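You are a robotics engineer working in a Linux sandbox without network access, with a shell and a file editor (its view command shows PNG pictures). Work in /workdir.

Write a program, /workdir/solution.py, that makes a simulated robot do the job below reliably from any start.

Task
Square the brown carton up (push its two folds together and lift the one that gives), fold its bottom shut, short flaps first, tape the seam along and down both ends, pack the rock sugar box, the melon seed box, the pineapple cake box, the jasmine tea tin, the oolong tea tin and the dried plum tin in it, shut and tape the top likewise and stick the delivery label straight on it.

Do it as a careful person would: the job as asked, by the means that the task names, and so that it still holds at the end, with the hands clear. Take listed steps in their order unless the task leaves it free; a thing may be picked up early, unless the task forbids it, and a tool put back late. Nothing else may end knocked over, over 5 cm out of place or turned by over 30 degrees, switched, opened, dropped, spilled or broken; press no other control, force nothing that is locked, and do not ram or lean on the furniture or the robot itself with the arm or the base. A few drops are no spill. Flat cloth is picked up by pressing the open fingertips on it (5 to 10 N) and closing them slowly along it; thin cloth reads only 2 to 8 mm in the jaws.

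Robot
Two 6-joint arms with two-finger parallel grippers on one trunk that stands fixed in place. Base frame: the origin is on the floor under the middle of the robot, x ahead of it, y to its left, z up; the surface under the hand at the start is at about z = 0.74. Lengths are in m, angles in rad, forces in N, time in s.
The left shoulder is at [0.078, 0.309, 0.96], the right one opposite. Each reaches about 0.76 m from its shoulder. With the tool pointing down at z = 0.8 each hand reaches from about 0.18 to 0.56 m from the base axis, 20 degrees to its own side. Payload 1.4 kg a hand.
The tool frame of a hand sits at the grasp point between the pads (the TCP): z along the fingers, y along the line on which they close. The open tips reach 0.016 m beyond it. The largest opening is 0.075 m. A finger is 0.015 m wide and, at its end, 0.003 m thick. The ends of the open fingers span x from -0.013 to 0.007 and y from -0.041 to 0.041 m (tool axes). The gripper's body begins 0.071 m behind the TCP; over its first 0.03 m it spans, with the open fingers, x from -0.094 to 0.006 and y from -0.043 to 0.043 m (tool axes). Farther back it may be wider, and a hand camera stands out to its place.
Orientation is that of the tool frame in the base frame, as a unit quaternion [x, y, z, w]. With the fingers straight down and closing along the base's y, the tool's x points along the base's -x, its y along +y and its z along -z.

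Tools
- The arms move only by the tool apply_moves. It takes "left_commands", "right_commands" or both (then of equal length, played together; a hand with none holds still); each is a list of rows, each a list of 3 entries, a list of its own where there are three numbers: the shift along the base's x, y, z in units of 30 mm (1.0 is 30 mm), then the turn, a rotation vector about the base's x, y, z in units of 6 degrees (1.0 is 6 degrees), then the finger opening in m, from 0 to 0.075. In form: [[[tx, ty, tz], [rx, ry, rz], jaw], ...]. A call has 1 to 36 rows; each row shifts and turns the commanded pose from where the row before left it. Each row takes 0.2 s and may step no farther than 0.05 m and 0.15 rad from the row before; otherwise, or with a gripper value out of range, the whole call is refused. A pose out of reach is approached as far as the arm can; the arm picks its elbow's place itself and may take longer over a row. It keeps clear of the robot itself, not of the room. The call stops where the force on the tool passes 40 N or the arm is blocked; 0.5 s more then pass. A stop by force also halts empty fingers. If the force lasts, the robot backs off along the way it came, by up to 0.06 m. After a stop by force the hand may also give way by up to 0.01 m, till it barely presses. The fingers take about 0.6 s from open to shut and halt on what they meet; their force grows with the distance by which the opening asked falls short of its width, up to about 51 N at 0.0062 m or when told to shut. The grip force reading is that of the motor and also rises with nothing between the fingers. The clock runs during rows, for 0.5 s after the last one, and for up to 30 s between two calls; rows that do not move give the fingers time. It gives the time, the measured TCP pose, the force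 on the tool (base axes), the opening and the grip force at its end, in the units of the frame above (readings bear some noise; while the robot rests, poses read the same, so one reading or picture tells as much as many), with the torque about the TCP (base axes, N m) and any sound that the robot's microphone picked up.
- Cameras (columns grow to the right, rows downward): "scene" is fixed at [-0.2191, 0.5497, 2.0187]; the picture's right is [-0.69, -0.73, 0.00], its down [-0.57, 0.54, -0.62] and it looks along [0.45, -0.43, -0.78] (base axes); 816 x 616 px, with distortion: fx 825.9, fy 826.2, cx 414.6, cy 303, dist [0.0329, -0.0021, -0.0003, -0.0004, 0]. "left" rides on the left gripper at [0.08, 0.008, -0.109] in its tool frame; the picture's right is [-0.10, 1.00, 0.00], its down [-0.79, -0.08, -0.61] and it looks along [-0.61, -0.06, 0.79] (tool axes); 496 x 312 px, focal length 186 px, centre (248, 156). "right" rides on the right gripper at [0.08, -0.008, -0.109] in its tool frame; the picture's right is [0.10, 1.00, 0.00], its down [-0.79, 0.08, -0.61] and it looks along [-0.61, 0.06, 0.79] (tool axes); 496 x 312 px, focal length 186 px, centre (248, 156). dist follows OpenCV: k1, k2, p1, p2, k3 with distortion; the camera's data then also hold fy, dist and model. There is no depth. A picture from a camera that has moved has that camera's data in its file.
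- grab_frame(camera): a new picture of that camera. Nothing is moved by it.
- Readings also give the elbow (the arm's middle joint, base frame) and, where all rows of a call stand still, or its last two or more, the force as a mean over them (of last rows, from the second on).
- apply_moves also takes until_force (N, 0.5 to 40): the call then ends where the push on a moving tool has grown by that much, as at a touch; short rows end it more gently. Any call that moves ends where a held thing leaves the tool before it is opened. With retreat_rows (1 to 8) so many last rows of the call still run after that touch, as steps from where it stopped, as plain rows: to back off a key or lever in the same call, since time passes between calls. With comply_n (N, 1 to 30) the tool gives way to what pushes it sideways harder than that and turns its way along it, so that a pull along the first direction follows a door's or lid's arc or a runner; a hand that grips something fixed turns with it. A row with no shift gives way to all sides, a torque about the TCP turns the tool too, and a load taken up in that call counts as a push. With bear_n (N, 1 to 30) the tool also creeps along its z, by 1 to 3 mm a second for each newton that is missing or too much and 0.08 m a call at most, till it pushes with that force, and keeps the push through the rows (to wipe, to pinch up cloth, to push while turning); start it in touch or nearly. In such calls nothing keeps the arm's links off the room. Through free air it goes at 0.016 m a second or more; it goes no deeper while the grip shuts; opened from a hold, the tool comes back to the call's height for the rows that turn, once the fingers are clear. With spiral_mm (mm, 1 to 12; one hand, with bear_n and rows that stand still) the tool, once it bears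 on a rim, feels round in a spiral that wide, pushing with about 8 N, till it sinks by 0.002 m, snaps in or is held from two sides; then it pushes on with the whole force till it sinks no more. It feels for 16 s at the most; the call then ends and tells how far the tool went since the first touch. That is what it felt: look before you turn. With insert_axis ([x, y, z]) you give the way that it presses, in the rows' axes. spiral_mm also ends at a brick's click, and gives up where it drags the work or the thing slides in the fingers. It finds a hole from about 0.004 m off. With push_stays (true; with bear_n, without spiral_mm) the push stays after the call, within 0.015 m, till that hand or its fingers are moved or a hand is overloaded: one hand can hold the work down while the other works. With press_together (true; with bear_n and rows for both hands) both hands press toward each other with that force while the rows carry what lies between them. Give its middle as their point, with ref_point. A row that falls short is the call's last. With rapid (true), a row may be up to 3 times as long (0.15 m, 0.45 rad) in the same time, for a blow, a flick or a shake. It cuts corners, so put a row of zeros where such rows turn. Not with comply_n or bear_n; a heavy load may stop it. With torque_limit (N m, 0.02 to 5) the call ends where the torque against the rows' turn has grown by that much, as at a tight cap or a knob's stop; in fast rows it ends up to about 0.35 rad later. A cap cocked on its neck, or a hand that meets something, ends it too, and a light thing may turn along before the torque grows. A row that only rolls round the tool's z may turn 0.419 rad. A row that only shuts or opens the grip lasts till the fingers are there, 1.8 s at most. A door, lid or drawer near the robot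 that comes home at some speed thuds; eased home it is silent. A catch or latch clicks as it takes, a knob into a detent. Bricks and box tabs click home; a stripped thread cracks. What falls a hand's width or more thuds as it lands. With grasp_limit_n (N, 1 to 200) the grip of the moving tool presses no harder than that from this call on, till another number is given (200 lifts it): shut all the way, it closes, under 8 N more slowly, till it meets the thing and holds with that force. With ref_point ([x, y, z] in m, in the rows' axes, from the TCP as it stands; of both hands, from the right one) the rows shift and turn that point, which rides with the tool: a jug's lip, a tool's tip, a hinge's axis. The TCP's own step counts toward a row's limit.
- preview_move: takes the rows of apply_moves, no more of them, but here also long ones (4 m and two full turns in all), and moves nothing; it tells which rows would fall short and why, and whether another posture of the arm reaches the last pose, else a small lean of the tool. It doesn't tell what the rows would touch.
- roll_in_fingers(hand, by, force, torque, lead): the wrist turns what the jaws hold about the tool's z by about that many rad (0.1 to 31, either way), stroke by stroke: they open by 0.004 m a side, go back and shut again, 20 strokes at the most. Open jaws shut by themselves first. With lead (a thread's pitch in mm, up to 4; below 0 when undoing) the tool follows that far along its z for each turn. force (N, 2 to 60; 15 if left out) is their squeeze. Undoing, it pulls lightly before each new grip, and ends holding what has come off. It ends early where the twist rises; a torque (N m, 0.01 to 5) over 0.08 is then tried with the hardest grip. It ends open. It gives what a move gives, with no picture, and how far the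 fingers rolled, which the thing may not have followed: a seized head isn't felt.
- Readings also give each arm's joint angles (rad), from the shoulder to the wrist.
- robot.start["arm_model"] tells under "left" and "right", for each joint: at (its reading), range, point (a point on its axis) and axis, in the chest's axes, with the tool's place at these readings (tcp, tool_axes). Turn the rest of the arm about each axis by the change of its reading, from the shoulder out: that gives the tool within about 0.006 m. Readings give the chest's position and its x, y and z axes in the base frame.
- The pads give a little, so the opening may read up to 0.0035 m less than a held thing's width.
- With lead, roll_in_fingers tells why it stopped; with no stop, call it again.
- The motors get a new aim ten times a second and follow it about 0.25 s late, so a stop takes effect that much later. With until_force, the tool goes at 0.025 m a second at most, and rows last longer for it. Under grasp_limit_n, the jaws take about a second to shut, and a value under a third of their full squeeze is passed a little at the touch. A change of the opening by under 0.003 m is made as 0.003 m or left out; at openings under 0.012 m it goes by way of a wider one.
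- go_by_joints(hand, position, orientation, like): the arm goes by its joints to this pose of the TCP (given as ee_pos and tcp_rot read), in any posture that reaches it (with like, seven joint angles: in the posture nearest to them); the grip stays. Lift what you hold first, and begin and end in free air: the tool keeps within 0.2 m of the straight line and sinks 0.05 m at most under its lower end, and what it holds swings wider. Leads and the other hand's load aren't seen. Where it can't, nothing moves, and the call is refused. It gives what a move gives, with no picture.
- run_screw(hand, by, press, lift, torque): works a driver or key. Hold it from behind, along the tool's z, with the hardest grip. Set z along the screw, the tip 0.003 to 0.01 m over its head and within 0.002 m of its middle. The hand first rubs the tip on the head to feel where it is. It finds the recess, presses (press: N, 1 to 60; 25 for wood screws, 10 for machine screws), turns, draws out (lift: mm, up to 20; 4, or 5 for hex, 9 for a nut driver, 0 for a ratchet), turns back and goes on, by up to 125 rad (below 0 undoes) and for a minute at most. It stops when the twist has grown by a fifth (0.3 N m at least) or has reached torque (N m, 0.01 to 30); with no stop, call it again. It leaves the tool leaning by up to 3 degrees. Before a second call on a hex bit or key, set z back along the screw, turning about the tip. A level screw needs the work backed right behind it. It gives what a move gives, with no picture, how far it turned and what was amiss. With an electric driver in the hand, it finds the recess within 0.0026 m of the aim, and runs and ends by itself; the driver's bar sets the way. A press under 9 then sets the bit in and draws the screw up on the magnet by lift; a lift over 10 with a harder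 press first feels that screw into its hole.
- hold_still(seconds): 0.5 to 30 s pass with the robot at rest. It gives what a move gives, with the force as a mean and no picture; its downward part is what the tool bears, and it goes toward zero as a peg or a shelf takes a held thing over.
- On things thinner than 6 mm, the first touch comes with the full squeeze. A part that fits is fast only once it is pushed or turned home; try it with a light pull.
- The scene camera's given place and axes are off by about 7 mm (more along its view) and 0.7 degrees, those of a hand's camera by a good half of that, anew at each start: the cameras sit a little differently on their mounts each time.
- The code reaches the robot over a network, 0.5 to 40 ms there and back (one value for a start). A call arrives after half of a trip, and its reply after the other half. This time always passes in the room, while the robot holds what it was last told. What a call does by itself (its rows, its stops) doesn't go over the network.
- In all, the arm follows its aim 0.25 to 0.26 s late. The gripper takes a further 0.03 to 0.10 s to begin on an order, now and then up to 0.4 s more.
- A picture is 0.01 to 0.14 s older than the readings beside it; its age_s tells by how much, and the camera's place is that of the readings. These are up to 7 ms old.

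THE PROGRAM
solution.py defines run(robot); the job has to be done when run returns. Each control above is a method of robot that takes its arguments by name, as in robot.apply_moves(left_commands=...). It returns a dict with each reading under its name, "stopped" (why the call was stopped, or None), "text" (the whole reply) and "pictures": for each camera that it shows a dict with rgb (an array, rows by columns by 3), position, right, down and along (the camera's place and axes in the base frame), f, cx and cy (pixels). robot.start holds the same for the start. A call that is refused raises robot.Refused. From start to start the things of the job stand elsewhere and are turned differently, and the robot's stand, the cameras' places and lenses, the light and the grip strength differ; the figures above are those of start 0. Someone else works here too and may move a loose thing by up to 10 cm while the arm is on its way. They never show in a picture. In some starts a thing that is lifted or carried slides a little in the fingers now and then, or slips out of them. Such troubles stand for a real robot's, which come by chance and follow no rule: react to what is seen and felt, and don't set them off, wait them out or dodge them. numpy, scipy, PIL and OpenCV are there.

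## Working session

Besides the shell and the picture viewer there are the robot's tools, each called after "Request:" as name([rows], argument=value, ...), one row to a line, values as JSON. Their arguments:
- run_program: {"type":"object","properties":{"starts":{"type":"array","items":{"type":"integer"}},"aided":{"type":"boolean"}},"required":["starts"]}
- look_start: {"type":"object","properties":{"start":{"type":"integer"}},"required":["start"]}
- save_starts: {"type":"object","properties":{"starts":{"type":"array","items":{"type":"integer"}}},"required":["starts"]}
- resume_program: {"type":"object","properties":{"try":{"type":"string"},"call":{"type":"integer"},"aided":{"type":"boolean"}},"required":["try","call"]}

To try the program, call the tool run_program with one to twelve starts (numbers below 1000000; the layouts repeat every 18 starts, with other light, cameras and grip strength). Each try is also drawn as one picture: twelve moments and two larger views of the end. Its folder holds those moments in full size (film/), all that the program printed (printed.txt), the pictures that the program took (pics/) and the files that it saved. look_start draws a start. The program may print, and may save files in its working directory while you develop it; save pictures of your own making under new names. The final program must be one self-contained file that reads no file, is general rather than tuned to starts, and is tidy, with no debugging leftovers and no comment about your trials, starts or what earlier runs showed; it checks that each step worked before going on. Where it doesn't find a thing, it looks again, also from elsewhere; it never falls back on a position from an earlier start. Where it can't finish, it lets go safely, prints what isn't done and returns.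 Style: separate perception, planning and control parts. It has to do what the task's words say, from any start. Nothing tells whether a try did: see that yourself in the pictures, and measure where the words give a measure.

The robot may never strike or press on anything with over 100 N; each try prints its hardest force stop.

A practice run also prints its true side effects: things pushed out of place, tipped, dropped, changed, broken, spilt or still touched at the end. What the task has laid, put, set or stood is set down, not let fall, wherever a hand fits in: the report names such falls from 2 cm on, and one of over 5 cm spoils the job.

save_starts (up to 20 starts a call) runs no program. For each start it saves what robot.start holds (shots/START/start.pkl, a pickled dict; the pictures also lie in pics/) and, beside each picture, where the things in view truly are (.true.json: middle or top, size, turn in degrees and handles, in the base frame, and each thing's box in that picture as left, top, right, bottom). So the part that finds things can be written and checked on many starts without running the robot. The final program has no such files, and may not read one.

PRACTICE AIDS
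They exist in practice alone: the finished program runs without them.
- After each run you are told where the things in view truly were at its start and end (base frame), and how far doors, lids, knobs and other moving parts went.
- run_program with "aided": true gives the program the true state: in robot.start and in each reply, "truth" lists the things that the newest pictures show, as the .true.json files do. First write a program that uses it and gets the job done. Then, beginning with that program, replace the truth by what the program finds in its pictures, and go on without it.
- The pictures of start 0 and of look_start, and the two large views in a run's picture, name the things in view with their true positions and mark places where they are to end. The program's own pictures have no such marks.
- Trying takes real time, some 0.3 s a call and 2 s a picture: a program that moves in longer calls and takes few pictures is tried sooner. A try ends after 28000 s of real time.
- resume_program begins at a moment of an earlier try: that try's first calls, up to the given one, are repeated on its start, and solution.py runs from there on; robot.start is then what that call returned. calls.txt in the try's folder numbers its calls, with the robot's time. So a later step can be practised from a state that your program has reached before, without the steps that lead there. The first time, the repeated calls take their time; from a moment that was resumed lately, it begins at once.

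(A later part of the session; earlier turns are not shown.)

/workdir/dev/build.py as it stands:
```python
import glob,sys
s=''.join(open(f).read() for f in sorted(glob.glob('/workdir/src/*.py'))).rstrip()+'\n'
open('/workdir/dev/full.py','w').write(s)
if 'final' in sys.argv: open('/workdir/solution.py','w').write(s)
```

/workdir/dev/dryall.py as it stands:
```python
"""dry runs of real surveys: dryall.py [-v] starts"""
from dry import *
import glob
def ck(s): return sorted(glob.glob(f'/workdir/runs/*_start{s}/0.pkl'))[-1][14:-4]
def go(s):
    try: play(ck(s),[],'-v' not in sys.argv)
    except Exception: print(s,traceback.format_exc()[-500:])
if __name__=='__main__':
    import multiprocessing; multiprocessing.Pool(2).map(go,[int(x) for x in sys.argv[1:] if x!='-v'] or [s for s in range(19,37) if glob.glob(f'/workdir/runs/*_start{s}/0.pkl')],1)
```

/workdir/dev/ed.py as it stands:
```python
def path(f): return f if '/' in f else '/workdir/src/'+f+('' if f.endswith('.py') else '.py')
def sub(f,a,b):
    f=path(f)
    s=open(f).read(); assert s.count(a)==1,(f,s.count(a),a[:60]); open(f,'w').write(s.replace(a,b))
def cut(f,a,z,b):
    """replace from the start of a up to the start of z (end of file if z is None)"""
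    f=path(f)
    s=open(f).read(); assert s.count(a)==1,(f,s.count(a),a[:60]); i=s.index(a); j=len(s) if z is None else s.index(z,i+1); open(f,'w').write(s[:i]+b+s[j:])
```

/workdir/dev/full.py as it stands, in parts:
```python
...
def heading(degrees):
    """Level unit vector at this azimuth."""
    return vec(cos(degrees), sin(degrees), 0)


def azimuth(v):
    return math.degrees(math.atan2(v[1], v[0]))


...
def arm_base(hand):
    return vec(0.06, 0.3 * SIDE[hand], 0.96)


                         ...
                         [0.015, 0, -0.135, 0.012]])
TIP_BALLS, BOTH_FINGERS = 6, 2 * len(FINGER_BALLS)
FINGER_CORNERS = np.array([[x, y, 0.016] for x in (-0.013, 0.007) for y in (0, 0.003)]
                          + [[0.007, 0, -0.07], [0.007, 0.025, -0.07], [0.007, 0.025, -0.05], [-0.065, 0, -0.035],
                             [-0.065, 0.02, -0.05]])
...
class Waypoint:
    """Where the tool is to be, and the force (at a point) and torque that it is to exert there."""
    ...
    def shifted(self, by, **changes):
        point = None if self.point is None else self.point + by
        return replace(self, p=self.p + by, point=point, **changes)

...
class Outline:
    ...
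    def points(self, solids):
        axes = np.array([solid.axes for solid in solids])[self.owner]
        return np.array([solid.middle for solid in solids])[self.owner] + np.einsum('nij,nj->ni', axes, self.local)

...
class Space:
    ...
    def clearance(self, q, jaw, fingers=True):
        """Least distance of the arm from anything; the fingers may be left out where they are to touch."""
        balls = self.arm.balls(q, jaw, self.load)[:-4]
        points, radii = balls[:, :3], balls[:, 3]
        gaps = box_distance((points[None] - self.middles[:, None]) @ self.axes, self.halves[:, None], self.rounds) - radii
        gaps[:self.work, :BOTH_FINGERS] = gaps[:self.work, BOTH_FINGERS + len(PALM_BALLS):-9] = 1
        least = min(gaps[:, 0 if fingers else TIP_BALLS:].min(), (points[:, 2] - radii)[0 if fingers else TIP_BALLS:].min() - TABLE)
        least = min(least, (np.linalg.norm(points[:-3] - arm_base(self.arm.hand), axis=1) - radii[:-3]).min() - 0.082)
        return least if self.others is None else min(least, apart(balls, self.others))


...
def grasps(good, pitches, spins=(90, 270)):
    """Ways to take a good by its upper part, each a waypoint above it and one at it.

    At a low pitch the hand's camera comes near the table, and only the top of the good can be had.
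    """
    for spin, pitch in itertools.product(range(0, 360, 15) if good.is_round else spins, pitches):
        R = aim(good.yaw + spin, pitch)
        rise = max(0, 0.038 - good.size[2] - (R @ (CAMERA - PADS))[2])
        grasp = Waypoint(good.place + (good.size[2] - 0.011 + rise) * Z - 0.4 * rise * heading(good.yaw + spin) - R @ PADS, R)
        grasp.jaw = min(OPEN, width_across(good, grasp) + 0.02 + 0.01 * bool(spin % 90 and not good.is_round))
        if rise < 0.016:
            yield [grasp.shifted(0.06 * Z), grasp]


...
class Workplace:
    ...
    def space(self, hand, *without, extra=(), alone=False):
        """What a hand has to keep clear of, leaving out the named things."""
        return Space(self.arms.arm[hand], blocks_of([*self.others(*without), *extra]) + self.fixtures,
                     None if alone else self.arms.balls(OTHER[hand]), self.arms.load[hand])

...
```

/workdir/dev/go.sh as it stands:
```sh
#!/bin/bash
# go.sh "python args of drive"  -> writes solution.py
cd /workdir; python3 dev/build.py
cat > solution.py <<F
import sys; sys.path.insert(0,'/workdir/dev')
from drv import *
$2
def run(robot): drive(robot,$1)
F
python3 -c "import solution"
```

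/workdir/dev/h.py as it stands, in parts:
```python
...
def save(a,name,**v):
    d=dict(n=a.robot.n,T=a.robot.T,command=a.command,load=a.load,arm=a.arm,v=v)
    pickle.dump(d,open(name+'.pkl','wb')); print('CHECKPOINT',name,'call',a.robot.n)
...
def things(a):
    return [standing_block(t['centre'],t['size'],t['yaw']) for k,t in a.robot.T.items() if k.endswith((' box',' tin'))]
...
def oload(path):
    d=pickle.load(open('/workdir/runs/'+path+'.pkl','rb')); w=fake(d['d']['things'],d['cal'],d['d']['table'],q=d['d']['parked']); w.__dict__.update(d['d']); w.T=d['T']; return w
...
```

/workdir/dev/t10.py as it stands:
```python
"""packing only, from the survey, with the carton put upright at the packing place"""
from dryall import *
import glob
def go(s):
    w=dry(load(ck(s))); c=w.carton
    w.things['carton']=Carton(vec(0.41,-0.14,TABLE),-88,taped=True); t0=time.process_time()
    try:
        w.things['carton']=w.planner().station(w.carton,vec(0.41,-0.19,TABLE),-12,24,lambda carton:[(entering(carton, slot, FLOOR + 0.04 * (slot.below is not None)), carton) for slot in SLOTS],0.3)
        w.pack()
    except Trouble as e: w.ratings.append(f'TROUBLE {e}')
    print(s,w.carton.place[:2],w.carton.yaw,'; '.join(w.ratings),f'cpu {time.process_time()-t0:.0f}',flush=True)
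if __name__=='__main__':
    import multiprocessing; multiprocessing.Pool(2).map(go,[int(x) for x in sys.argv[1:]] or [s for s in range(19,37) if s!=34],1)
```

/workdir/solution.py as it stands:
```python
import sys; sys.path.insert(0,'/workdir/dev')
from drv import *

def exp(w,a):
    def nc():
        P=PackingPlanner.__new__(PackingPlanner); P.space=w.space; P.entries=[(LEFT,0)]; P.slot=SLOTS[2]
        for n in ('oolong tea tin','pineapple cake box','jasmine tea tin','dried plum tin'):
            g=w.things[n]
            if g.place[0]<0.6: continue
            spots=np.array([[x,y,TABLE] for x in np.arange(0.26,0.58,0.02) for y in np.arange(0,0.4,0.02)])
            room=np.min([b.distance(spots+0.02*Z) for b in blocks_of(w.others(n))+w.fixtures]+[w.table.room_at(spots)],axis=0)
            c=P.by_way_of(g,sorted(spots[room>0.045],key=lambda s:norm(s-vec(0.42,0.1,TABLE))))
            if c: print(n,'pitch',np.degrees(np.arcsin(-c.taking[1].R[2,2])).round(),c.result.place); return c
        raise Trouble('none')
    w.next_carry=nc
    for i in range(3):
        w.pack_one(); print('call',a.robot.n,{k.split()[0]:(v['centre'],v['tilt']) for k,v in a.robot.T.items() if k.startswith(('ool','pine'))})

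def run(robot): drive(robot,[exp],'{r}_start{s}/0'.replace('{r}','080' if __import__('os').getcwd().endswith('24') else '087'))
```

```bash
cd /workdir; ls runs/088_start24 runs/088_start24/film runs/088_start24/pics | head -60; tail -8 runs/088_start24/calls.txt | cut -c1-420; cat src/g_control.py | sed -n 1,150p
```

```text
runs/088_start24:
calls.txt
film
film.png
pics
printed.txt
solution.py
trouble.pkl
views.pkl

runs/088_start24/film:
00_0s.png
01_22s.png
02_31s.png
03_45s.png
04_59s.png
05_73s.png
06_73s.png
07_79s.png
08_92s.png
09_101s.png
10_106s.png
11_117s.png

runs/088_start24/pics:
044_scene.json
044_scene.png
047_left.json
047_left.png
048_scene.json
048_scene.png
067_scene.json
067_scene.png
069_left.json
069_left.png
070_scene.json
070_scene.png
57 107.1 s apply_moves
58 107.8 s apply_moves
59 108.5 s apply_moves
60 109.2 s apply_moves
61 110.3 s apply_moves
62 111.2 s apply_moves
63 111.9 s apply_moves
64 117.2 s apply_moves
# ======================================================================================
# Control
# ======================================================================================

class Slipped(Trouble):
    """A held thing has left the fingers."""


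class Arms:
    """Moves the two arms through waypoints and keeps the newest readings."""

    def __init__(self, robot):
        self.robot = robot
        self.reply = robot.start
        self.arm = {hand: Arm(hand) for hand in SIDE}
        self.load = {hand: None for hand in SIDE}
        self.command = {hand: (*self.read_pose(hand), self.width(hand)) for hand in SIDE}
        self.sounds = []

    # ---- readings

    def read_pose(self, hand):
        return vec(*self.reply[hand + '_ee_pos']), Rotation.from_quat(self.reply[hand + '_tcp_rot']).as_matrix()

    def pose(self, hand):
        return self.arm[hand].pose(self.joints(hand))

    def tip(self, hand):
        p, R = self.pose(hand)
        return p + R @ TIP

    def joints(self, hand):
        return np.delete(vec(*self.reply[hand + '_joint angles']), 2)

    def width(self, hand):
        return self.reply[hand + '_width']

    def force(self, hand):
        """The force that the tool exerts, beyond carrying its load."""
        felt = vec(*self.reply.get(hand + '_mean force', self.reply[hand + '_ft_force']))
        return -felt - (self.load[hand].weight * Z if self.load[hand] else 0)

    def balls(self, hand):
        return self.arm[hand].balls(self.joints(hand), self.width(hand), self.load[hand])

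    def here(self, hand, **changes):
        return replace(Waypoint(*self.pose(hand), self.command[hand][2]), **changes)

    def picture(self, camera):
        reply = self.robot.grab_frame(camera=camera)
        self.reply = {**self.reply, **reply}
        return reply['pictures'][camera]

    def heard(self, sound):
        """Whether this sound came since the last time of asking."""
        found = any(sound in line for line in self.sounds)
        self.sounds = [line for line in self.sounds if sound not in line]
        return found

    # ---- rows

    def _call(self, method, **arguments):
        try:
            self.reply = getattr(self.robot, method)(**arguments)
        except self.robot.Refused as refusal:
            raise Trouble(f'move refused: {refusal}') from None
        self.sounds += [line for line in self.reply['text'].split('\n') if 'heard' in line]
        return self.reply

    def _play(self, paths):
        """Send commanded poses (p, R, jaw), one a row; the shorter path waits at its end."""
        length = max(map(len, paths.values()))
        paths = {hand: path + path[-1:] * (length - len(path)) for hand, path in paths.items()}
        for first in range(0, length, 36):
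            commands = {}
            for hand, path in paths.items():
                part = [self.command[hand]] + path[first:first + 36]
                commands[hand + '_commands'] = [
                    [((b[0] - a[0]) / 0.03).tolist(), (np.degrees(to_rotvec(b[1] @ a[1].T)) / 6).tolist(),
                     float(np.clip(b[2], 0, OPEN))] for a, b in zip(part, part[1:])]
            reply = self._call('apply_moves', **commands)
            for hand, path in paths.items():
                self.command[hand] = path[min(first + 36, length) - 1]
            if reply['stopped'] or 'out of reach' in reply['text']:
                for hand in SIDE if reply['stopped'] else paths:
                    self.command[hand] = (*self.read_pose(hand), self.command[hand][2])
                why = reply['stopped'] or next(line for line in reply['text'].split('\n') if 'out of reach' in line)
                raise (Slipped if 'left the tool' in why else Trouble)(why.split(';')[0])

    def _command_for(self, hand, waypoint):
        q, room = self.arm[hand].aims(waypoint, self.load[hand])
        if room < -0.08:
            raise Trouble(f'a pose is out of reach of the {hand} arm')
        return (*ideal_pose(hand, np.clip(q, JOINT_MIN + 0.01, JOINT_MAX - 0.01)), waypoint.jaw)

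    @staticmethod
    def _rows_needed(a, b, speed):
        return max(norm(b[0] - a[0]) / min(0.2 * speed, 0.045),
                   norm(to_rotvec(b[1] @ a[1].T)) / min(0.8 * speed, 0.135))

    # ---- moves

    def follow(self, speed=0.1, rows=1, **chains):
        """Take one hand, or both in step, along straight lines through their waypoints."""
        last = dict(self.command)
        paths = {hand: [] for hand in chains}
        for i in range(max(map(len, chains.values()))):
            goals = {hand: self._command_for(hand, chain[min(i, len(chain) - 1)]) for hand, chain in chains.items()}
            count = max(rows, *(math.ceil(self._rows_needed(last[hand], goals[hand], speed)) for hand in chains))
            for hand, (p, R, jaw) in goals.items():
                p0, R0, jaw0 = last[hand]
                w = to_rotvec(R @ R0.T)
                paths[hand] += [(p0 + (p - p0) * t, from_rotvec(w * t) @ R0, jaw)
                                for t in np.arange(1, count + 1) / count]
                last[hand] = (p, R, jaw)
        self._play(paths)

    def go(self, hand, *waypoints, speed=0.1, rows=1):
        self.follow(speed, rows, **{hand: waypoints})

    def by_joints(self, hand, postures, jaw, speed=0.22):
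        """Move through joint postures, evenly in the joints between them."""
        path, last = [], self.command[hand]
        for a, b in zip(postures, postures[1:]):
            t = 0.0
            while t < 1:
                step = 1 - t
                while True:
                    command = self._command_for(hand, Waypoint(*self.arm[hand].pose(a + (b - a) * (t + step)), jaw))
                    if self._rows_needed(last, command, speed) <= 1 or step < 1e-3:
                        break
                    step *= 0.8
                path.append(command)
                last, t = command, t + step + 1e-9
        self._play({hand: path})

    def settle(self, goals, level=False):
        """Take out what friction leaves of the hands' errors; hands that slide a thing keep their pressure on it."""
        for _ in range(3 + level):
            shifts = {hand: goal.p - self.pose(hand)[0] for hand, goal in goals.items()}
            spins = {hand: to_rotvec(goal.R @ self.pose(hand)[1].T) for hand, goal in goals.items()}
            if level:
                spread = unit(goals[LEFT].p - goals[RIGHT].p) if len(goals) == 2 else NONE
                squeeze = sum(SIDE[hand] * shifts[hand] for hand in goals) @ spread / 2 * spread
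                shifts = {hand: at_height(shifts[hand] - SIDE[hand] * squeeze, 0) for hand in goals}
                spins = {hand: spins[hand] * Z * (len(goals) == 1) for hand in goals}
            shift, spin = (max(map(norm, errors.values())) for errors in (shifts, spins))
            if shift < 0.002 + 0.001 * level and spin < 0.02 or shift > 0.03 or spin > 0.13:
                return
            self._play({hand: [(self.command[hand][0] + 0.8 * shifts[hand], from_rotvec(0.8 * spins[hand]) @ self.command[hand][1],
```

```bash
cd /workdir; sed -n 150,201p src/g_control.py; python3 - <<'E'
from PIL import Image
a=Image.open('runs/088_start24/film/10_106s.png'); b=Image.open('runs/088_start24/film/11_117s.png'); c=Image.open('runs/088_start24/pics/069_left.png'); print(a.size)
W,H=a.size
im=Image.new('RGB',(1500,500)); 
im.paste(a.resize((500,int(500*H/W))),(0,0)); im.paste(b.resize((500,int(500*H/W))),(500,0)); im.paste(c.rotate(180),(1000,0)); im.save('v/a.png')
E
cat runs/088_start24/calls.txt | tail -14
```

```text
            self._play({hand: [(self.command[hand][0] + 0.8 * shifts[hand], from_rotvec(0.8 * spins[hand]) @ self.command[hand][1],
                                self.command[hand][2])] for hand in goals})

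    def grip(self, hand, jaw, limit=None):
        """Open or shut the fingers where they are; returns the opening reached."""
        if limit is not None:
            self._call('apply_moves', grasp_limit_n=limit,
                       **{hand + '_commands': [[[0, 0, 0], [0, 0, 0], self.command[hand][2]]]})
        self._play({hand: [(*self.command[hand][:2], jaw)] * 3})
        return self.width(hand)

    def relax(self, *hands):
        """Stop pushing, without moving."""
        self.follow(0.15, 2, **{hand: [self.here(hand)] for hand in hands})

    def wait(self, seconds):
        self._call('hold_still', seconds=seconds)


class Eyes:
    """Takes pictures, balances their colours and marks where the robot stands in them."""

    def __init__(self, arms):
        self.arms = arms
        self.calibration = Calibration()
        self.gains = {camera: [] for camera in (LEFT, RIGHT, SCENE)}

    def adopt(self, calibration):
        self.calibration, self.arms.arm = calibration, calibration.arm

    def shoot(self, camera):
        arms = self.arms
        shot = Shot(camera, View.of(arms.picture(camera)), None if camera == SCENE else arms.joints(camera))
        view = self.calibration.view(shot)
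        for hand in SIDE:
            if hand == camera:
                view.hide_own_hand(*arms.pose(hand), arms.width(hand))
            else:
                view.hide_balls(arms.balls(hand))
        for part in (HEAD, MAST, TRUNK):
            view.hide(part.corners(), 4)
        gains = table_gains(view)
        if gains is not None and len(self.gains[camera]) < 9:
            self.gains[camera].append(gains)
        if self.gains[camera]:
            view.rgb *= np.median(self.gains[camera], axis=0)
        return shot

    def look(self, camera):
        return self.calibration.view(self.shoot(camera))


(640, 400)
51 97.9 s apply_moves
52 101.5 s apply_moves
53 101.5 s grab_frame
54 106.0 s apply_moves
55 106.0 s grab_frame
56 106.0 s grab_frame
57 107.1 s apply_moves
58 107.8 s apply_moves
59 108.5 s apply_moves
60 109.2 s apply_moves
61 110.3 s apply_moves
62 111.2 s apply_moves
63 111.9 s apply_moves
64 117.2 s apply_moves
```

View /workdir/v/a.png

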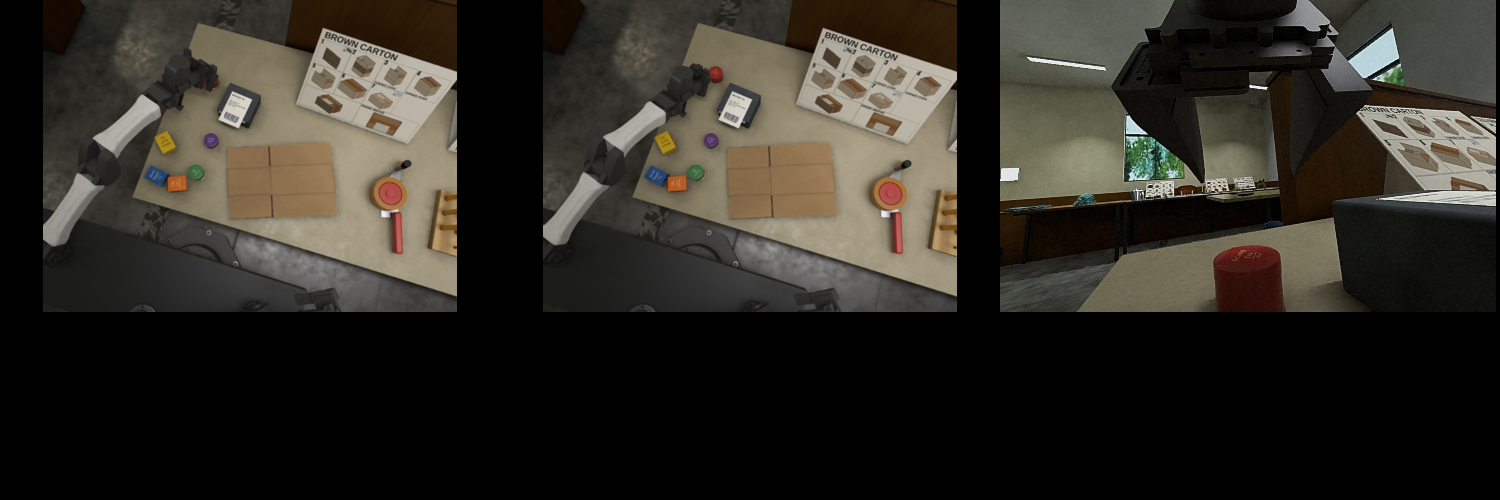

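```bash
cd /workdir; export OMP_NUM_THREADS=1; dev/go.sh "[exp],'080_start24/0'" "
def exp(w,a):
    a.robot.n=51; a.command={h:(*a.read_pose(h),a.width(h)) for h in SIDE}
    w.things['pineapple cake box']=replace(w.things['pineapple cake box'],place=vec(0.36,0.06,TABLE),yaw=-158)
    n='oolong tea tin'; g=w.things[n]; g=replace(g,yaw=azimuth(g.place-arm_base(LEFT))); t=next(grasps(g,[29]))
    w.travel(LEFT,t[0]); s=w.find(n,LEFT,from_here=True); print('seen',s.place,g.place)
    t=next(grasps(replace(s,yaw=g.yaw),[29])); gr=t[1]
    w.perform([move(LEFT, gr.shifted(0.02 * Z), exact=True), move(LEFT, gr, speed=0.05, exact=True)])
    print('err',a.pose(LEFT)[0]-gr.p,to_rotvec(a.pose(LEFT)[1]@gr.R.T),'q',a.joints(LEFT),'F',a.force(LEFT),gr.p)
    v=w.eyes.look(LEFT); import viz
    im=(np.clip(v.rgb,0,1)**1*255).astype(np.uint8) if v.rgb.max()<3 else np.clip(v.rgb,0,255).astype(np.uint8); im=cv2.resize(im,None,fx=3,fy=3)
    p,R=a.pose(LEFT)
    for y in(-1,1):
        for x in (-0.013,0.007): cv2.circle(im,tuple((v.project((p+R@vec(x,y*a.width(LEFT)/2,0.016))[None])[0]*3+1).astype(int)),3,(0,255,0),-1)
    for k in range(0,360,15):
        for z in (0,0.04): cv2.circle(im,tuple((v.project((s.place+0.026*heading(k)+z*Z)[None])[0]*3+1).astype(int)),2,(0,255,255),-1)
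    cv2.imwrite('g.png',im[::-1,::-1,::-1])
    a.grip(LEFT,0.056); w.eyes.look(LEFT); print(a.robot.T[n]['centre'])
"
```

```text
(no output)
```

Request:
resume_program(try="088_start24", call=51, aided=true)

```text
start 24: the program ran to its end; ended at 108 s after 12 calls; force stops 0; side effects: none; picture: runs/089_start24/film.png
truly, at the start (base frame, m): brown carton middle [0.45, -0.204, 0.742], turned -71.0 degrees; rock sugar box middle [0.365, 0.137, 0.758], turned -10.0 degrees; brown carton inside top [0.408, -0.219, 0.818], turned -71.0 degrees; melon seed box middle [0.485, 0.147, 0.759], turned 136.0 degrees; pineapple cake box middle [0.649, 0.107, 0.755], turned -103.0 degrees; jasmine tea tin middle [0.415, 0.01, 0.76], turned 158.0 degrees; oolong tea tin middle [0.76, 0.069, 0.76], turned -36.0 degrees; dried plum tin middle [0.538, -0.003, 0.757], turned 33.0 degrees; delivery label middle [0.656, -0.058, 0.815], turned -97.0 degrees; brown carton left bottom flap middle [0.358, -0.198, 0.748], turned to 0.0 degrees (shut 90.0, open 0.0); brown carton front bottom flap middle [0.366, -0.233, 0.742], turned to 0.0 degrees (shut 90.0, open 0.0); brown carton left wall middle [0.439, -0.171, 0.748], turned to 2.0 degrees (shut 90.0, open 0.0); brown carton back bottom flap middle [0.414, -0.375, 0.751], turned to 0.0 degrees (shut 90.0, open 0.0); brown carton left top flap middle [0.519, -0.144, 0.748], turned to 0.0 degrees (shut 90.0, open 0.0); brown carton front top flap middle [0.534, -0.176, 0.742], turned to 0.0 degrees (shut 90.0, open 0.0); brown carton back wall middle [0.498, -0.346, 0.751], turned to 178.0 degrees (shut 90.0, open 0.0)
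truly, at the end (base frame, m): rock sugar box middle [0.365, 0.137, 0.758], turned -10.0 degrees; brown carton inside top [0.408, -0.219, 0.818], turned -71.0 degrees; melon seed box middle [0.485, 0.147, 0.759], turned 136.0 degrees; pineapple cake box middle [0.36, 0.06, 0.755], turned -158.0 degrees; jasmine tea tin middle [0.415, 0.01, 0.76], turned 158.0 degrees; oolong tea tin middle [0.76, 0.069, 0.76], turned -36.0 degrees; dried plum tin middle [0.538, -0.003, 0.757], turned 33.0 degrees; delivery label middle [0.656, -0.058, 0.815], turned -97.0 degrees; label feeder middle [0.681, -0.062, 0.777], turned -97.0 degrees; brown carton left top flap middle [0.519, -0.144, 0.748], turned to 0.0 degrees (shut 90.0, open 0.0); brown carton front top flap middle [0.534, -0.176, 0.742], turned to 0.0 degrees (shut 90.0, open 0.0); brown carton left wall middle [0.439, -0.171, 0.748], turned to 2.0 degrees (shut 90.0, open 0.0); brown carton back top flap middle [0.582, -0.318, 0.751], turned to 0.0 degrees (shut 90.0, open 0.0)
truly, parts that move: brown carton left bottom flap turns from 90 (shut) to 0 (open) degrees: 0 at the start, 0 to 0 on the way, 0 at the end; brown carton front bottom flap turns from 90 (shut) to 0 (open) degrees: 0 at the start, 0 to 0 on the way, 0 at the end; brown carton left wall turns from 90 (shut) to 0 (open) degrees: 2 at the start, 2 to 2 on the way, 2 at the end; brown carton back bottom flap turns from 90 (shut) to 0 (open) degrees: 0 at the start, 0 to 0 on the way, 0 at the end; brown carton left top flap turns from 90 (shut) to 0 (open) degrees: 0 at the start, 0 to 0 on the way, 0 at the end; brown carton front top flap turns from 90 (shut) to 0 (open) degrees: 0 at the start, 0 to 0 on the way, 0 at the end; brown carton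 back wall turns from 90 (shut) to 0 (open) degrees: 178 at the start, 178 to 178 on the way, 178 at the end; brown carton back top flap turns from 90 (shut) to 0 (open) degrees: 0 at the start, 0 to 0 on the way, 0 at the end
seen [0.758 0.072 0.74 ] [0.758 0.066 0.74 ]
err [-0.004  0.001 -0.012] [ 0.003  0.013 -0.001] q [ 0.328  1.435  0.616  0.005  1.592 -0.026] F [ 1.7 -0.7 -0.3] [0.746 0.076 0.784]
[0.76, 0.069, 0.76]
exp  call 63 cpu 1 [ 450 -204  742] y-71 t0 sh2 B 0 -1 0 0 T 0 -1 0 0
DONE recovered at []
```

View /workdir/runs/089_start24/g.png

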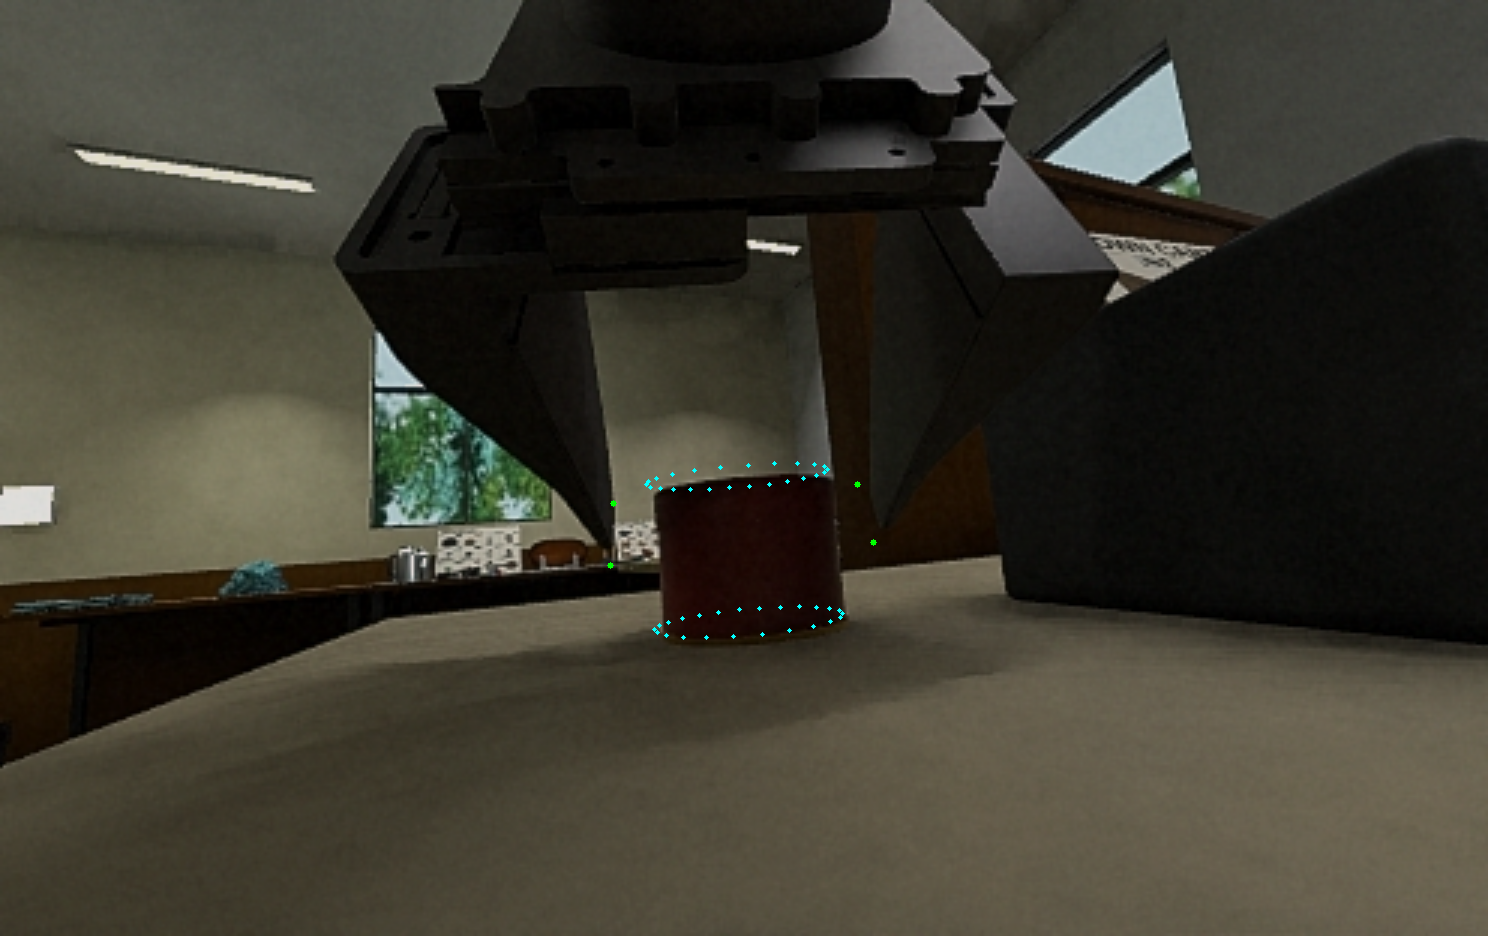

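```bash
cd /workdir; export OMP_NUM_THREADS=1; dev/go.sh "[exp],'080_start24/0'" "
def exp(w,a):
    a.robot.n=51; a.command={h:(*a.read_pose(h),a.width(h)) for h in SIDE}
    w.things['pineapple cake box']=replace(w.things['pineapple cake box'],place=vec(0.36,0.06,TABLE),yaw=-158)
    n='oolong tea tin'; g=w.things[n]; g=replace(g,yaw=azimuth(g.place-arm_base(LEFT)),place=vec(0.76,0.069,TABLE)); t=next(grasps(g,[29]))
    w.travel(LEFT,t[0]); gr=t[1]
    pl=a._play
    def play(p):
        pl(p); print('e',((a.pose(LEFT)[0]-gr.p)*1e3).round(),'qcmd-q',np.degrees(ideal_joints(LEFT,*a.command[LEFT][:2])[0]-a.joints(LEFT)).round(1),'q3',a.joints(LEFT)[2].round(2),'F',a.force(LEFT).round(1))
    a._play=play
    w.perform([move(LEFT, gr.shifted(0.02 * Z), exact=True), move(LEFT, gr, speed=0.05, exact=True)])
    a.settle({LEFT:gr}); a.settle({LEFT:gr})
    for k in (4,8,12,16,20,24): a.go(LEFT,gr.shifted(-k*1e-3*Z),rows=3)
    a.go(LEFT,gr.shifted(0.03*Z)); a.go(LEFT,gr); a.settle({LEFT:gr})
    print(a.grip(LEFT,0,12)); a.go(LEFT,replace(t[0],jaw=0)); print(a.width(LEFT)); w.eyes.look(SCENE); print(a.robot.T[n])
"
```

```text
(no output)
```

Request:
resume_program(try="088_start24", call=51, aided=true)

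```text
start 24: the program ran to its end; ended at 124 s after 22 calls; force stops 0; side effects: none; picture: runs/090_start24/film.png
truly, at the start (base frame, m): brown carton middle [0.45, -0.204, 0.742], turned -71.0 degrees; rock sugar box middle [0.365, 0.137, 0.758], turned -10.0 degrees; brown carton inside top [0.408, -0.219, 0.818], turned -71.0 degrees; melon seed box middle [0.485, 0.147, 0.759], turned 136.0 degrees; pineapple cake box middle [0.649, 0.107, 0.755], turned -103.0 degrees; jasmine tea tin middle [0.415, 0.01, 0.76], turned 158.0 degrees; oolong tea tin middle [0.76, 0.069, 0.76], turned -36.0 degrees; dried plum tin middle [0.538, -0.003, 0.757], turned 33.0 degrees; delivery label middle [0.656, -0.058, 0.815], turned -97.0 degrees; brown carton left bottom flap middle [0.358, -0.198, 0.748], turned to 0.0 degrees (shut 90.0, open 0.0); brown carton front bottom flap middle [0.366, -0.233, 0.742], turned to 0.0 degrees (shut 90.0, open 0.0); brown carton left wall middle [0.439, -0.171, 0.748], turned to 2.0 degrees (shut 90.0, open 0.0); brown carton back bottom flap middle [0.414, -0.375, 0.751], turned to 0.0 degrees (shut 90.0, open 0.0); brown carton left top flap middle [0.519, -0.144, 0.748], turned to 0.0 degrees (shut 90.0, open 0.0); brown carton front top flap middle [0.534, -0.176, 0.742], turned to 0.0 degrees (shut 90.0, open 0.0); brown carton back wall middle [0.498, -0.346, 0.751], turned to 178.0 degrees (shut 90.0, open 0.0)
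truly, at the end (base frame, m): brown carton middle [0.45, -0.204, 0.742], turned -71.0 degrees; rock sugar box middle [0.365, 0.137, 0.758], turned -10.0 degrees; brown carton inside top [0.408, -0.219, 0.818], turned -71.0 degrees; melon seed box middle [0.485, 0.147, 0.759], turned 136.0 degrees; pineapple cake box middle [0.36, 0.06, 0.755], turned -158.0 degrees; jasmine tea tin middle [0.415, 0.01, 0.76], turned 158.0 degrees; oolong tea tin middle [0.766, 0.065, 0.76], turned -36.0 degrees; dried plum tin middle [0.538, -0.003, 0.757], turned 33.0 degrees; delivery label middle [0.656, -0.058, 0.815], turned -97.0 degrees; label feeder middle [0.681, -0.062, 0.777], turned -97.0 degrees; brown carton left top flap middle [0.519, -0.144, 0.748], turned to 0.0 degrees (shut 90.0, open 0.0); brown carton front top flap middle [0.534, -0.176, 0.742], turned to 0.0 degrees (shut 90.0, open 0.0); brown carton left wall middle [0.439, -0.171, 0.748], turned to 2.0 degrees (shut 90.0, open 0.0); brown carton back top flap middle [0.582, -0.318, 0.751], turned to 0.0 degrees (shut 90.0, open 0.0)
truly, parts that move: brown carton left bottom flap turns from 90 (shut) to 0 (open) degrees: 0 at the start, 0 to 0 on the way, 0 at the end; brown carton front bottom flap turns from 90 (shut) to 0 (open) degrees: 0 at the start, 0 to 0 on the way, 0 at the end; brown carton left wall turns from 90 (shut) to 0 (open) degrees: 2 at the start, 2 to 2 on the way, 2 at the end; brown carton back bottom flap turns from 90 (shut) to 0 (open) degrees: 0 at the start, 0 to 0 on the way, 0 at the end; brown carton left top flap turns from 90 (shut) to 0 (open) degrees: 0 at the start, 0 to 0 on the way, 0 at the end; brown carton front top flap turns from 90 (shut) to 0 (open) degrees: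 0 at the start, 0 to 0 on the way, 0 at the end; brown carton back wall turns from 90 (shut) to 0 (open) degrees: 178 at the start, 178 to 178 on the way, 178 at the end; brown carton back top flap turns from 90 (shut) to 0 (open) degrees: 0 at the start, 0 to 0 on the way, 0 at the end
e [ 2. -3. 33.] qcmd-q [-0.1  0.9  0.7 -0.7  0.3  0.2] q3 0.51 F [-1.1  1.3 -0.2]
e [-2. -1. 16.] qcmd-q [-0.3  0.4  0.4 -0.5  0.2  0.1] q3 0.52 F [ 2.5 -0.3 -0.7]
e [ 1.  0. 21.] qcmd-q [-0.2 -0.   1.6 -1.2  0.1  0.2] q3 0.5 F [ 2.9 -0.9 -0.7]
e [ 0. -2.  9.] qcmd-q [-0.1  0.7  0.5 -1.1 -0.1 -0. ] q3 0.51 F [ 0.2 -0.3 -0. ]
e [ 1. -2.  4.] qcmd-q [-0.3  0.5  1.2 -1.1 -0.2 -0. ] q3 0.5 F [-0.6  1.7  0.4]
e [ 0.  0. -2.] qcmd-q [-0.2  0.1  1.5 -1.1 -0.1 -0.1] q3 0.51 F [ 1.2 -0.7  0.1]
e [ 2. -1.  1.] qcmd-q [-0.  -1.   3.1 -2.   0.   0. ] q3 0.46 F [ 3.3 -1.3 -1.3]
e [ 3. -1.  1.] qcmd-q [-0.  -0.5  2.8 -2.   0.   0. ] q3 0.46 F [-0.5 -0.5  0.6]
e [ 1. -2. -5.] qcmd-q [-0.1 -0.4  2.4 -1.9  0.   0. ] q3 0.46 F [ 4.5 -1.2 -0.5]
e [  2.  -1. -10.] qcmd-q [-0.  -0.7  2.8 -2.   0.   0. ] q3 0.45 F [ 2.2 -0.4 -0.3]
e [  1.  -2. -13.] qcmd-q [-0.1 -0.2  1.9 -1.7  0.   0. ] q3 0.46 F [ 0.4  0.4 -0.5]
e [  2.  -3. -17.] qcmd-q [-0.1 -0.8  3.2 -2.2  0.   0. ] q3 0.43 F [ 0.1 -0.2 -0. ]
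e [ 1. -4. 34.] qcmd-q [-0.3 -1.   2.7 -1.4  0.   0. ] q3 0.47 F [-3.8  1.   0.7]
e [ 3. -1. 10.] qcmd-q [-0.  -0.4  2.9 -2.1  0.   0. ] q3 0.47 F [ 3.7 -1.2 -1.1]
e [-3.  0. -9.] qcmd-q [-0.1 -0.6  1.2 -1.   0.   0. ] q3 0.53 F [-2.9  1.1  0.9]
e [ 0. -2.  1.] qcmd-q [-0.2 -0.8  2.  -1.3  0.2 -0. ] q3 0.51 F [ 1.8 -0.7 -0.3]
e [-0.  0. -1.] qcmd-q [-0.1 -0.8  1.9 -1.3  0.3 -0. ] q3 0.52 F [-3.2  1.2  0.3]
e [ 1. -0.  3.] qcmd-q [-0.2 -0.2  1.2 -0.7  0.  -0. ] q3 0.53 F [-0.2  0.1 -0. ]
0.0
e [-0. -0. 58.] qcmd-q [-0.  -0.9  1.5 -1.   0.   0. ] q3 0.44 F [ 2.2 -0.9 -0.7]
0.0
{'name': 'oolong tea tin', 'centre': [0.766, 0.065, 0.76], 'size': [0.052, 0.052, 0.04], 'yaw': -36.0, 'tilt': 0, 'foot_top_z': [0.74, 0.78]}
exp  call 73 cpu 0 [ 450 -204  742] y-71 t0 sh2 B 0 -1 0 0 T 0 -1 0 0
DONE recovered at []
```

```bash
cd /workdir/dev; export OMP_NUM_THREADS=1; cat > e1.py <<'E'
from ed import *
sub('f5_goods','''        rise = max(0, 0.038 - good.size[2] - (R @ (CAMERA - PADS))[2])
        grasp = Waypoint(good.place + (good.size[2] - 0.011 + rise) * Z - 0.4 * rise * heading(good.yaw + spin) - R @ PADS, R)
''','''        grasp = Waypoint(good.place + (good.size[2] - 0.011) * Z - R @ PADS, R)
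''')
sub('f5_goods','''        if rise < 0.016:
            yield [grasp.shifted(0.06 * Z), grasp]''','''        yield [grasp.shifted(0.06 * Z), grasp]''')
sub('f5_goods','''    """Ways to take a good by its upper part, each a waypoint above it and one at it.

    At a low pitch the hand's camera comes near the table, and only the top of the good can be had.
    """''','''    """Ways to take a good by its upper half, each a waypoint above it and one at it."""''')
sub('e_travel','''        least = min(gaps[:, 0 if fingers else TIP_BALLS:].min(), (points[:, 2] - radii)[0 if fingers else TIP_BALLS:].min() - TABLE)
''','''        heights = points[:, 2] - radii - TABLE
        heights[CAMERA_BALL] += 0.01    # the camera is flatter than its ball
        least = np.vstack([gaps, heights])[:, 0 if fingers else TIP_BALLS:].min()
''')
sub('b_arm','''TIP_BALLS, BOTH_FINGERS = 6, 2 * len(FINGER_BALLS)
''','''TIP_BALLS, BOTH_FINGERS = 6, 2 * len(FINGER_BALLS)
CAMERA_BALL = BOTH_FINGERS + len(PALM_BALLS) - 3
''')
E
python3 e1.py; cd ..; dev/go.sh "[exp],'{r}_start{s}/0'.replace('{r}','080' if __import__('os').getcwd().endswith('24') else '087')" "
def exp(w,a):
    def nc():
        P=PackingPlanner.__new__(PackingPlanner); P.space=w.space; P.entries=[(LEFT,0)]; P.slot=SLOTS[2]
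        for n in ('oolong tea tin','pineapple cake box','jasmine tea tin','dried plum tin'):
            g=w.things[n]
            if g.place[0]<0.6: continue
            spots=np.array([[x,y,TABLE] for x in np.arange(0.26,0.58,0.02) for y in np.arange(0,0.4,0.02)])
            room=np.min([b.distance(spots+0.02*Z) for b in blocks_of(w.others(n))+w.fixtures]+[w.table.room_at(spots)],axis=0)
            c=P.by_way_of(g,sorted(spots[room>0.04],key=lambda s:norm(s-vec(0.42,0.1,TABLE))))
            if c: print(n,'pitch',np.degrees(np.arcsin(-c.taking[1].R[2,2])).round(),c.result.place); return c
        raise Trouble('none')
    w.next_carry=nc
    try:
      while w.things['oolong tea tin'].place[0]>0.6:
        w.pack_one(); print('call',a.robot.n,{k.split()[0]:(v['centre'],v['tilt']) for k,v in a.robot.T.items() if k.startswith(('ool','pine'))})
    finally: del w.next_carry
    w.park(); w.eyes.look(SCENE)
"; cd dev; python3 t10.py 24 30 27 22
```

```text
24 [ 0.405 -0.195] -12.0 r jasmine>; r dried>; r rock>; l melon; r melon>; l pineapple; r pineapple>; TROUBLE no way to pack the oolong tea tin cpu 16
30 [ 0.45 -0.24] -6.0 l jasmine; r jasmine>; l dried; r dried>; l rock; r rock>; l melon; r melon>; r pineapple>; TROUBLE no way to pack the oolong tea tin cpu 16
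27 [ 0.405 -0.195] -12.0 r jasmine>; r dried>; r melon>; l rock; r rock>; r oolong>; l pineapple; r pineapple> cpu 9
22 [ 0.405 -0.195] -12.0 r jasmine>; r oolong>; l rock; r rock>; r melon; r melon>; l pineapple; r pineapple>; l dried; r dried> cpu 12
```

Request:
resume_program(try="080_start24", call=33, aided=true)

```text
start 24: the program ran to its end; ended at 108 s after 24 calls; force stops 0; side effects: none; picture: runs/091_start24/film.png
truly, at the start (base frame, m): brown carton middle [0.45, -0.204, 0.742], turned -71.0 degrees; rock sugar box middle [0.365, 0.137, 0.758], turned -10.0 degrees; brown carton inside top [0.408, -0.219, 0.818], turned -71.0 degrees; melon seed box middle [0.485, 0.147, 0.759], turned 136.0 degrees; pineapple cake box middle [0.649, 0.107, 0.755], turned -103.0 degrees; jasmine tea tin middle [0.415, 0.01, 0.76], turned 158.0 degrees; oolong tea tin middle [0.76, 0.069, 0.76], turned -36.0 degrees; dried plum tin middle [0.538, -0.003, 0.757], turned 33.0 degrees; delivery label middle [0.656, -0.058, 0.815], turned -97.0 degrees; brown carton left bottom flap middle [0.358, -0.198, 0.748], turned to 0.0 degrees (shut 90.0, open 0.0); brown carton front bottom flap middle [0.366, -0.233, 0.742], turned to 0.0 degrees (shut 90.0, open 0.0); brown carton left wall middle [0.439, -0.171, 0.748], turned to 2.0 degrees (shut 90.0, open 0.0); brown carton back bottom flap middle [0.414, -0.375, 0.751], turned to 0.0 degrees (shut 90.0, open 0.0); brown carton left top flap middle [0.519, -0.144, 0.748], turned to 0.0 degrees (shut 90.0, open 0.0); brown carton front top flap middle [0.534, -0.176, 0.742], turned to 0.0 degrees (shut 90.0, open 0.0); brown carton back wall middle [0.498, -0.346, 0.751], turned to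 178.0 degrees (shut 90.0, open 0.0)
truly, at the end (base frame, m): rock sugar box middle [0.365, 0.137, 0.758], turned -10.0 degrees; brown carton inside top [0.408, -0.219, 0.818], turned -71.0 degrees; melon seed box middle [0.485, 0.147, 0.759], turned 136.0 degrees; pineapple cake box middle [0.441, 0.08, 0.755], turned 165.0 degrees; jasmine tea tin middle [0.415, 0.01, 0.76], turned 158.0 degrees; oolong tea tin middle [0.76, 0.069, 0.76], turned -36.0 degrees; dried plum tin middle [0.538, -0.003, 0.757], turned 33.0 degrees; delivery label middle [0.656, -0.058, 0.815], turned -97.0 degrees
truly, parts that move: brown carton left bottom flap turns from 90 (shut) to 0 (open) degrees: 0 at the start, 0 to 0 on the way, 0 at the end; brown carton front bottom flap turns from 90 (shut) to 0 (open) degrees: 0 at the start, 0 to 0 on the way, 0 at the end; brown carton left wall turns from 90 (shut) to 0 (open) degrees: 2 at the start, 2 to 2 on the way, 2 at the end; brown carton back bottom flap turns from 90 (shut) to 0 (open) degrees: 0 at the start, 0 to 0 on the way, 0 at the end; brown carton left top flap turns from 90 (shut) to 0 (open) degrees: 0 at the start, 0 to 0 on the way, 0 at the end; brown carton front top flap turns from 90 (shut) to 0 (open) degrees: 0 at the start, 0 to 0 on the way, 0 at the end; brown carton back wall turns from 90 (shut) to 0 (open) degrees: 178 at the start, 178 to 178 on the way, 178 at the end; brown carton back top flap turns from 90 (shut) to 0 (open) degrees: 0 at the start, 0 to 0 on the way, 0 at the end
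pineapple cake box pitch 58.0 [0.44 0.08 0.74]
call 55 {'pineapple': ([0.441, 0.08, 0.755], 0), 'oolong': ([0.76, 0.069, 0.76], 0)}
TROUBLE in exp none | pack_one:2784 call 57 recovered at []
```

Request:
resume_program(try="087_start30", call=33, aided=true)

```text
start 30: the program ran to its end; ended at 137 s after 40 calls; force stops 0; side effects: none; picture: runs/092_start30/film.png
truly, at the start (base frame, m): brown carton middle [0.5, -0.048, 0.742], turned -85.0 degrees; rock sugar box middle [0.392, 0.276, 0.758], turned 57.0 degrees; brown carton inside top [0.455, -0.052, 0.818], turned -85.0 degrees; melon seed box middle [0.502, 0.233, 0.759], turned 36.0 degrees; pineapple cake box middle [0.499, 0.132, 0.755], turned -41.0 degrees; jasmine tea tin middle [0.632, 0.176, 0.76], turned -52.0 degrees; oolong tea tin middle [0.77, 0.181, 0.76], turned 44.0 degrees; dried plum tin middle [0.687, 0.261, 0.757], turned -84.0 degrees; delivery label middle [0.74, 0.023, 0.815], turned -88.0 degrees; brown carton front bottom flap middle [0.411, -0.055, 0.742], turned to 0.0 degrees (shut 90.0, open 0.0); brown carton left bottom flap middle [0.412, -0.02, 0.748], turned to 0.0 degrees (shut 90.0, open 0.0); brown carton back bottom flap middle [0.423, -0.205, 0.751], turned to 0.0 degrees (shut 90.0, open 0.0); brown carton left wall middle [0.497, -0.013, 0.748], turned to 2.0 degrees (shut 90.0, open 0.0); brown carton back wall middle [0.512, -0.198, 0.751], turned to 178.0 degrees (shut 90.0, open 0.0); brown carton left top flap middle [0.582, -0.006, 0.748], turned to 0.0 degrees (shut 90.0, open 0.0); brown carton front top flap middle [0.588, -0.041, 0.742], turned to 0.0 degrees (shut 90.0, open 0.0)
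truly, at the end (base frame, m): rock sugar box middle [0.392, 0.276, 0.758], turned 57.0 degrees; brown carton inside top [0.455, -0.052, 0.818], turned -85.0 degrees; melon seed box middle [0.502, 0.233, 0.759], turned 36.0 degrees; pineapple cake box middle [0.499, 0.132, 0.755], turned -41.0 degrees; jasmine tea tin middle [0.419, 0.102, 0.76], turned -40.0 degrees; oolong tea tin middle [0.77, 0.181, 0.76], turned 44.0 degrees; dried plum tin middle [0.38, 0.157, 0.757], turned -80.0 degrees; delivery label middle [0.74, 0.023, 0.815], turned -88.0 degrees
truly, parts that move: brown carton front bottom flap turns from 90 (shut) to 0 (open) degrees: 0 at the start, 0 to 0 on the way, 0 at the end; brown carton left bottom flap turns from 90 (shut) to 0 (open) degrees: 0 at the start, 0 to 0 on the way, 0 at the end; brown carton back bottom flap turns from 90 (shut) to 0 (open) degrees: 0 at the start, 0 to 0 on the way, 0 at the end; brown carton left wall turns from 90 (shut) to 0 (open) degrees: 2 at the start, 2 to 2 on the way, 2 at the end; brown carton back wall turns from 90 (shut) to 0 (open) degrees: 178 at the start, 178 to 178 on the way, 178 at the end; brown carton left top flap turns from 90 (shut) to 0 (open) degrees: 0 at the start, 0 to 0 on the way, 0 at the end; brown carton front top flap turns from 90 (shut) to 0 (open) degrees: 0 at the start, 0 to 0 on the way, 0 at the end; brown carton back top flap turns from 90 (shut) to 0 (open) degrees: 0 at the start, 0 to 0 on the way, 0 at the end
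jasmine tea tin pitch 58.0 [0.42 0.1  0.74]
call 54 {'pineapple': ([0.499, 0.132, 0.755], 0), 'oolong': ([0.77, 0.181, 0.76], 0)}
dried plum tin pitch 48.0 [0.38 0.16 0.74]
call 71 {'pineapple': ([0.499, 0.132, 0.755], 0), 'oolong': ([0.77, 0.181, 0.76], 0)}
TROUBLE in exp none | pack_one:2784 call 73 recovered at []
```

```bash
cd /workdir/dev; export OMP_NUM_THREADS=1; cat > t9.py <<'E'
from dryall import *
for s in (24,30):
    w=oload(ck(s)); g=w.things['oolong tea tin']; g=replace(g,yaw=azimuth(g.place-arm_base(LEFT)))
    sp=w.space(LEFT,*NAMES[3:])
    for p in (25,26,27,28,29,31):
        t=next(grasps(g,[p])); print(s,p,why(sp,t[1]))
E
python3 t9.py
```

```text
24 25 room 0.10 q [19. 84. 35. -7. 92. -1.] clr -0.008 block [ 0.683 -0.064  0.777] 0.029 ball -27 table -0.018
24 26 room 0.07 q [19. 85. 33. -4. 92. -1.] clr -0.005 block [ 0.683 -0.064  0.777] 0.029 ball -27 table -0.015
24 27 room 0.05 q [19. 87. 29. -1. 92. -1.] clr -0.003 block [ 0.683 -0.064  0.777] 0.029 ball -27 table -0.013
24 28 room 0.03 q [19. 88. 25.  3. 92. -1.] clr -0.000 block [ 0.683 -0.064  0.777] 0.029 ball -27 table -0.010
24 29 room 0.00 q [19. 92. 17.  8. 92. -1.] clr 0.002 block [ 0.683 -0.064  0.777] 0.029 ball -33 table -0.008
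24 31 room -0.05 q [19. 93. 13. 13. 92. -1.] clr 0.007 block [ 0.683 -0.064  0.777] 0.030 ball -33 table -0.003
30 25 room 0.09 q [ 9. 86. 34. -3. 88. -2.] clr -0.008 block [0.768 0.021 0.777] 0.048 ball -27 table -0.018
30 26 room 0.07 q [ 9. 87. 31.  0. 88. -2.] clr -0.005 block [0.768 0.021 0.777] 0.048 ball -27 table -0.015
30 27 room 0.04 q [ 9. 88. 28.  3. 88. -2.] clr -0.003 block [0.768 0.021 0.777] 0.048 ball -27 table -0.013
30 28 room 0.02 q [ 9. 90. 23.  7. 88. -2.] clr -0.000 block [0.768 0.021 0.777] 0.048 ball -27 table -0.010
30 29 room -0.00 q [ 9. 95. 13. 14. 88. -2.] clr 0.002 block [0.768 0.021 0.777] 0.048 ball -33 table -0.008
30 31 room -0.05 q [ 9. 94. 13. 17. 88. -2.] clr 0.007 block [0.768 0.021 0.777] 0.048 ball -33 table -0.003
```

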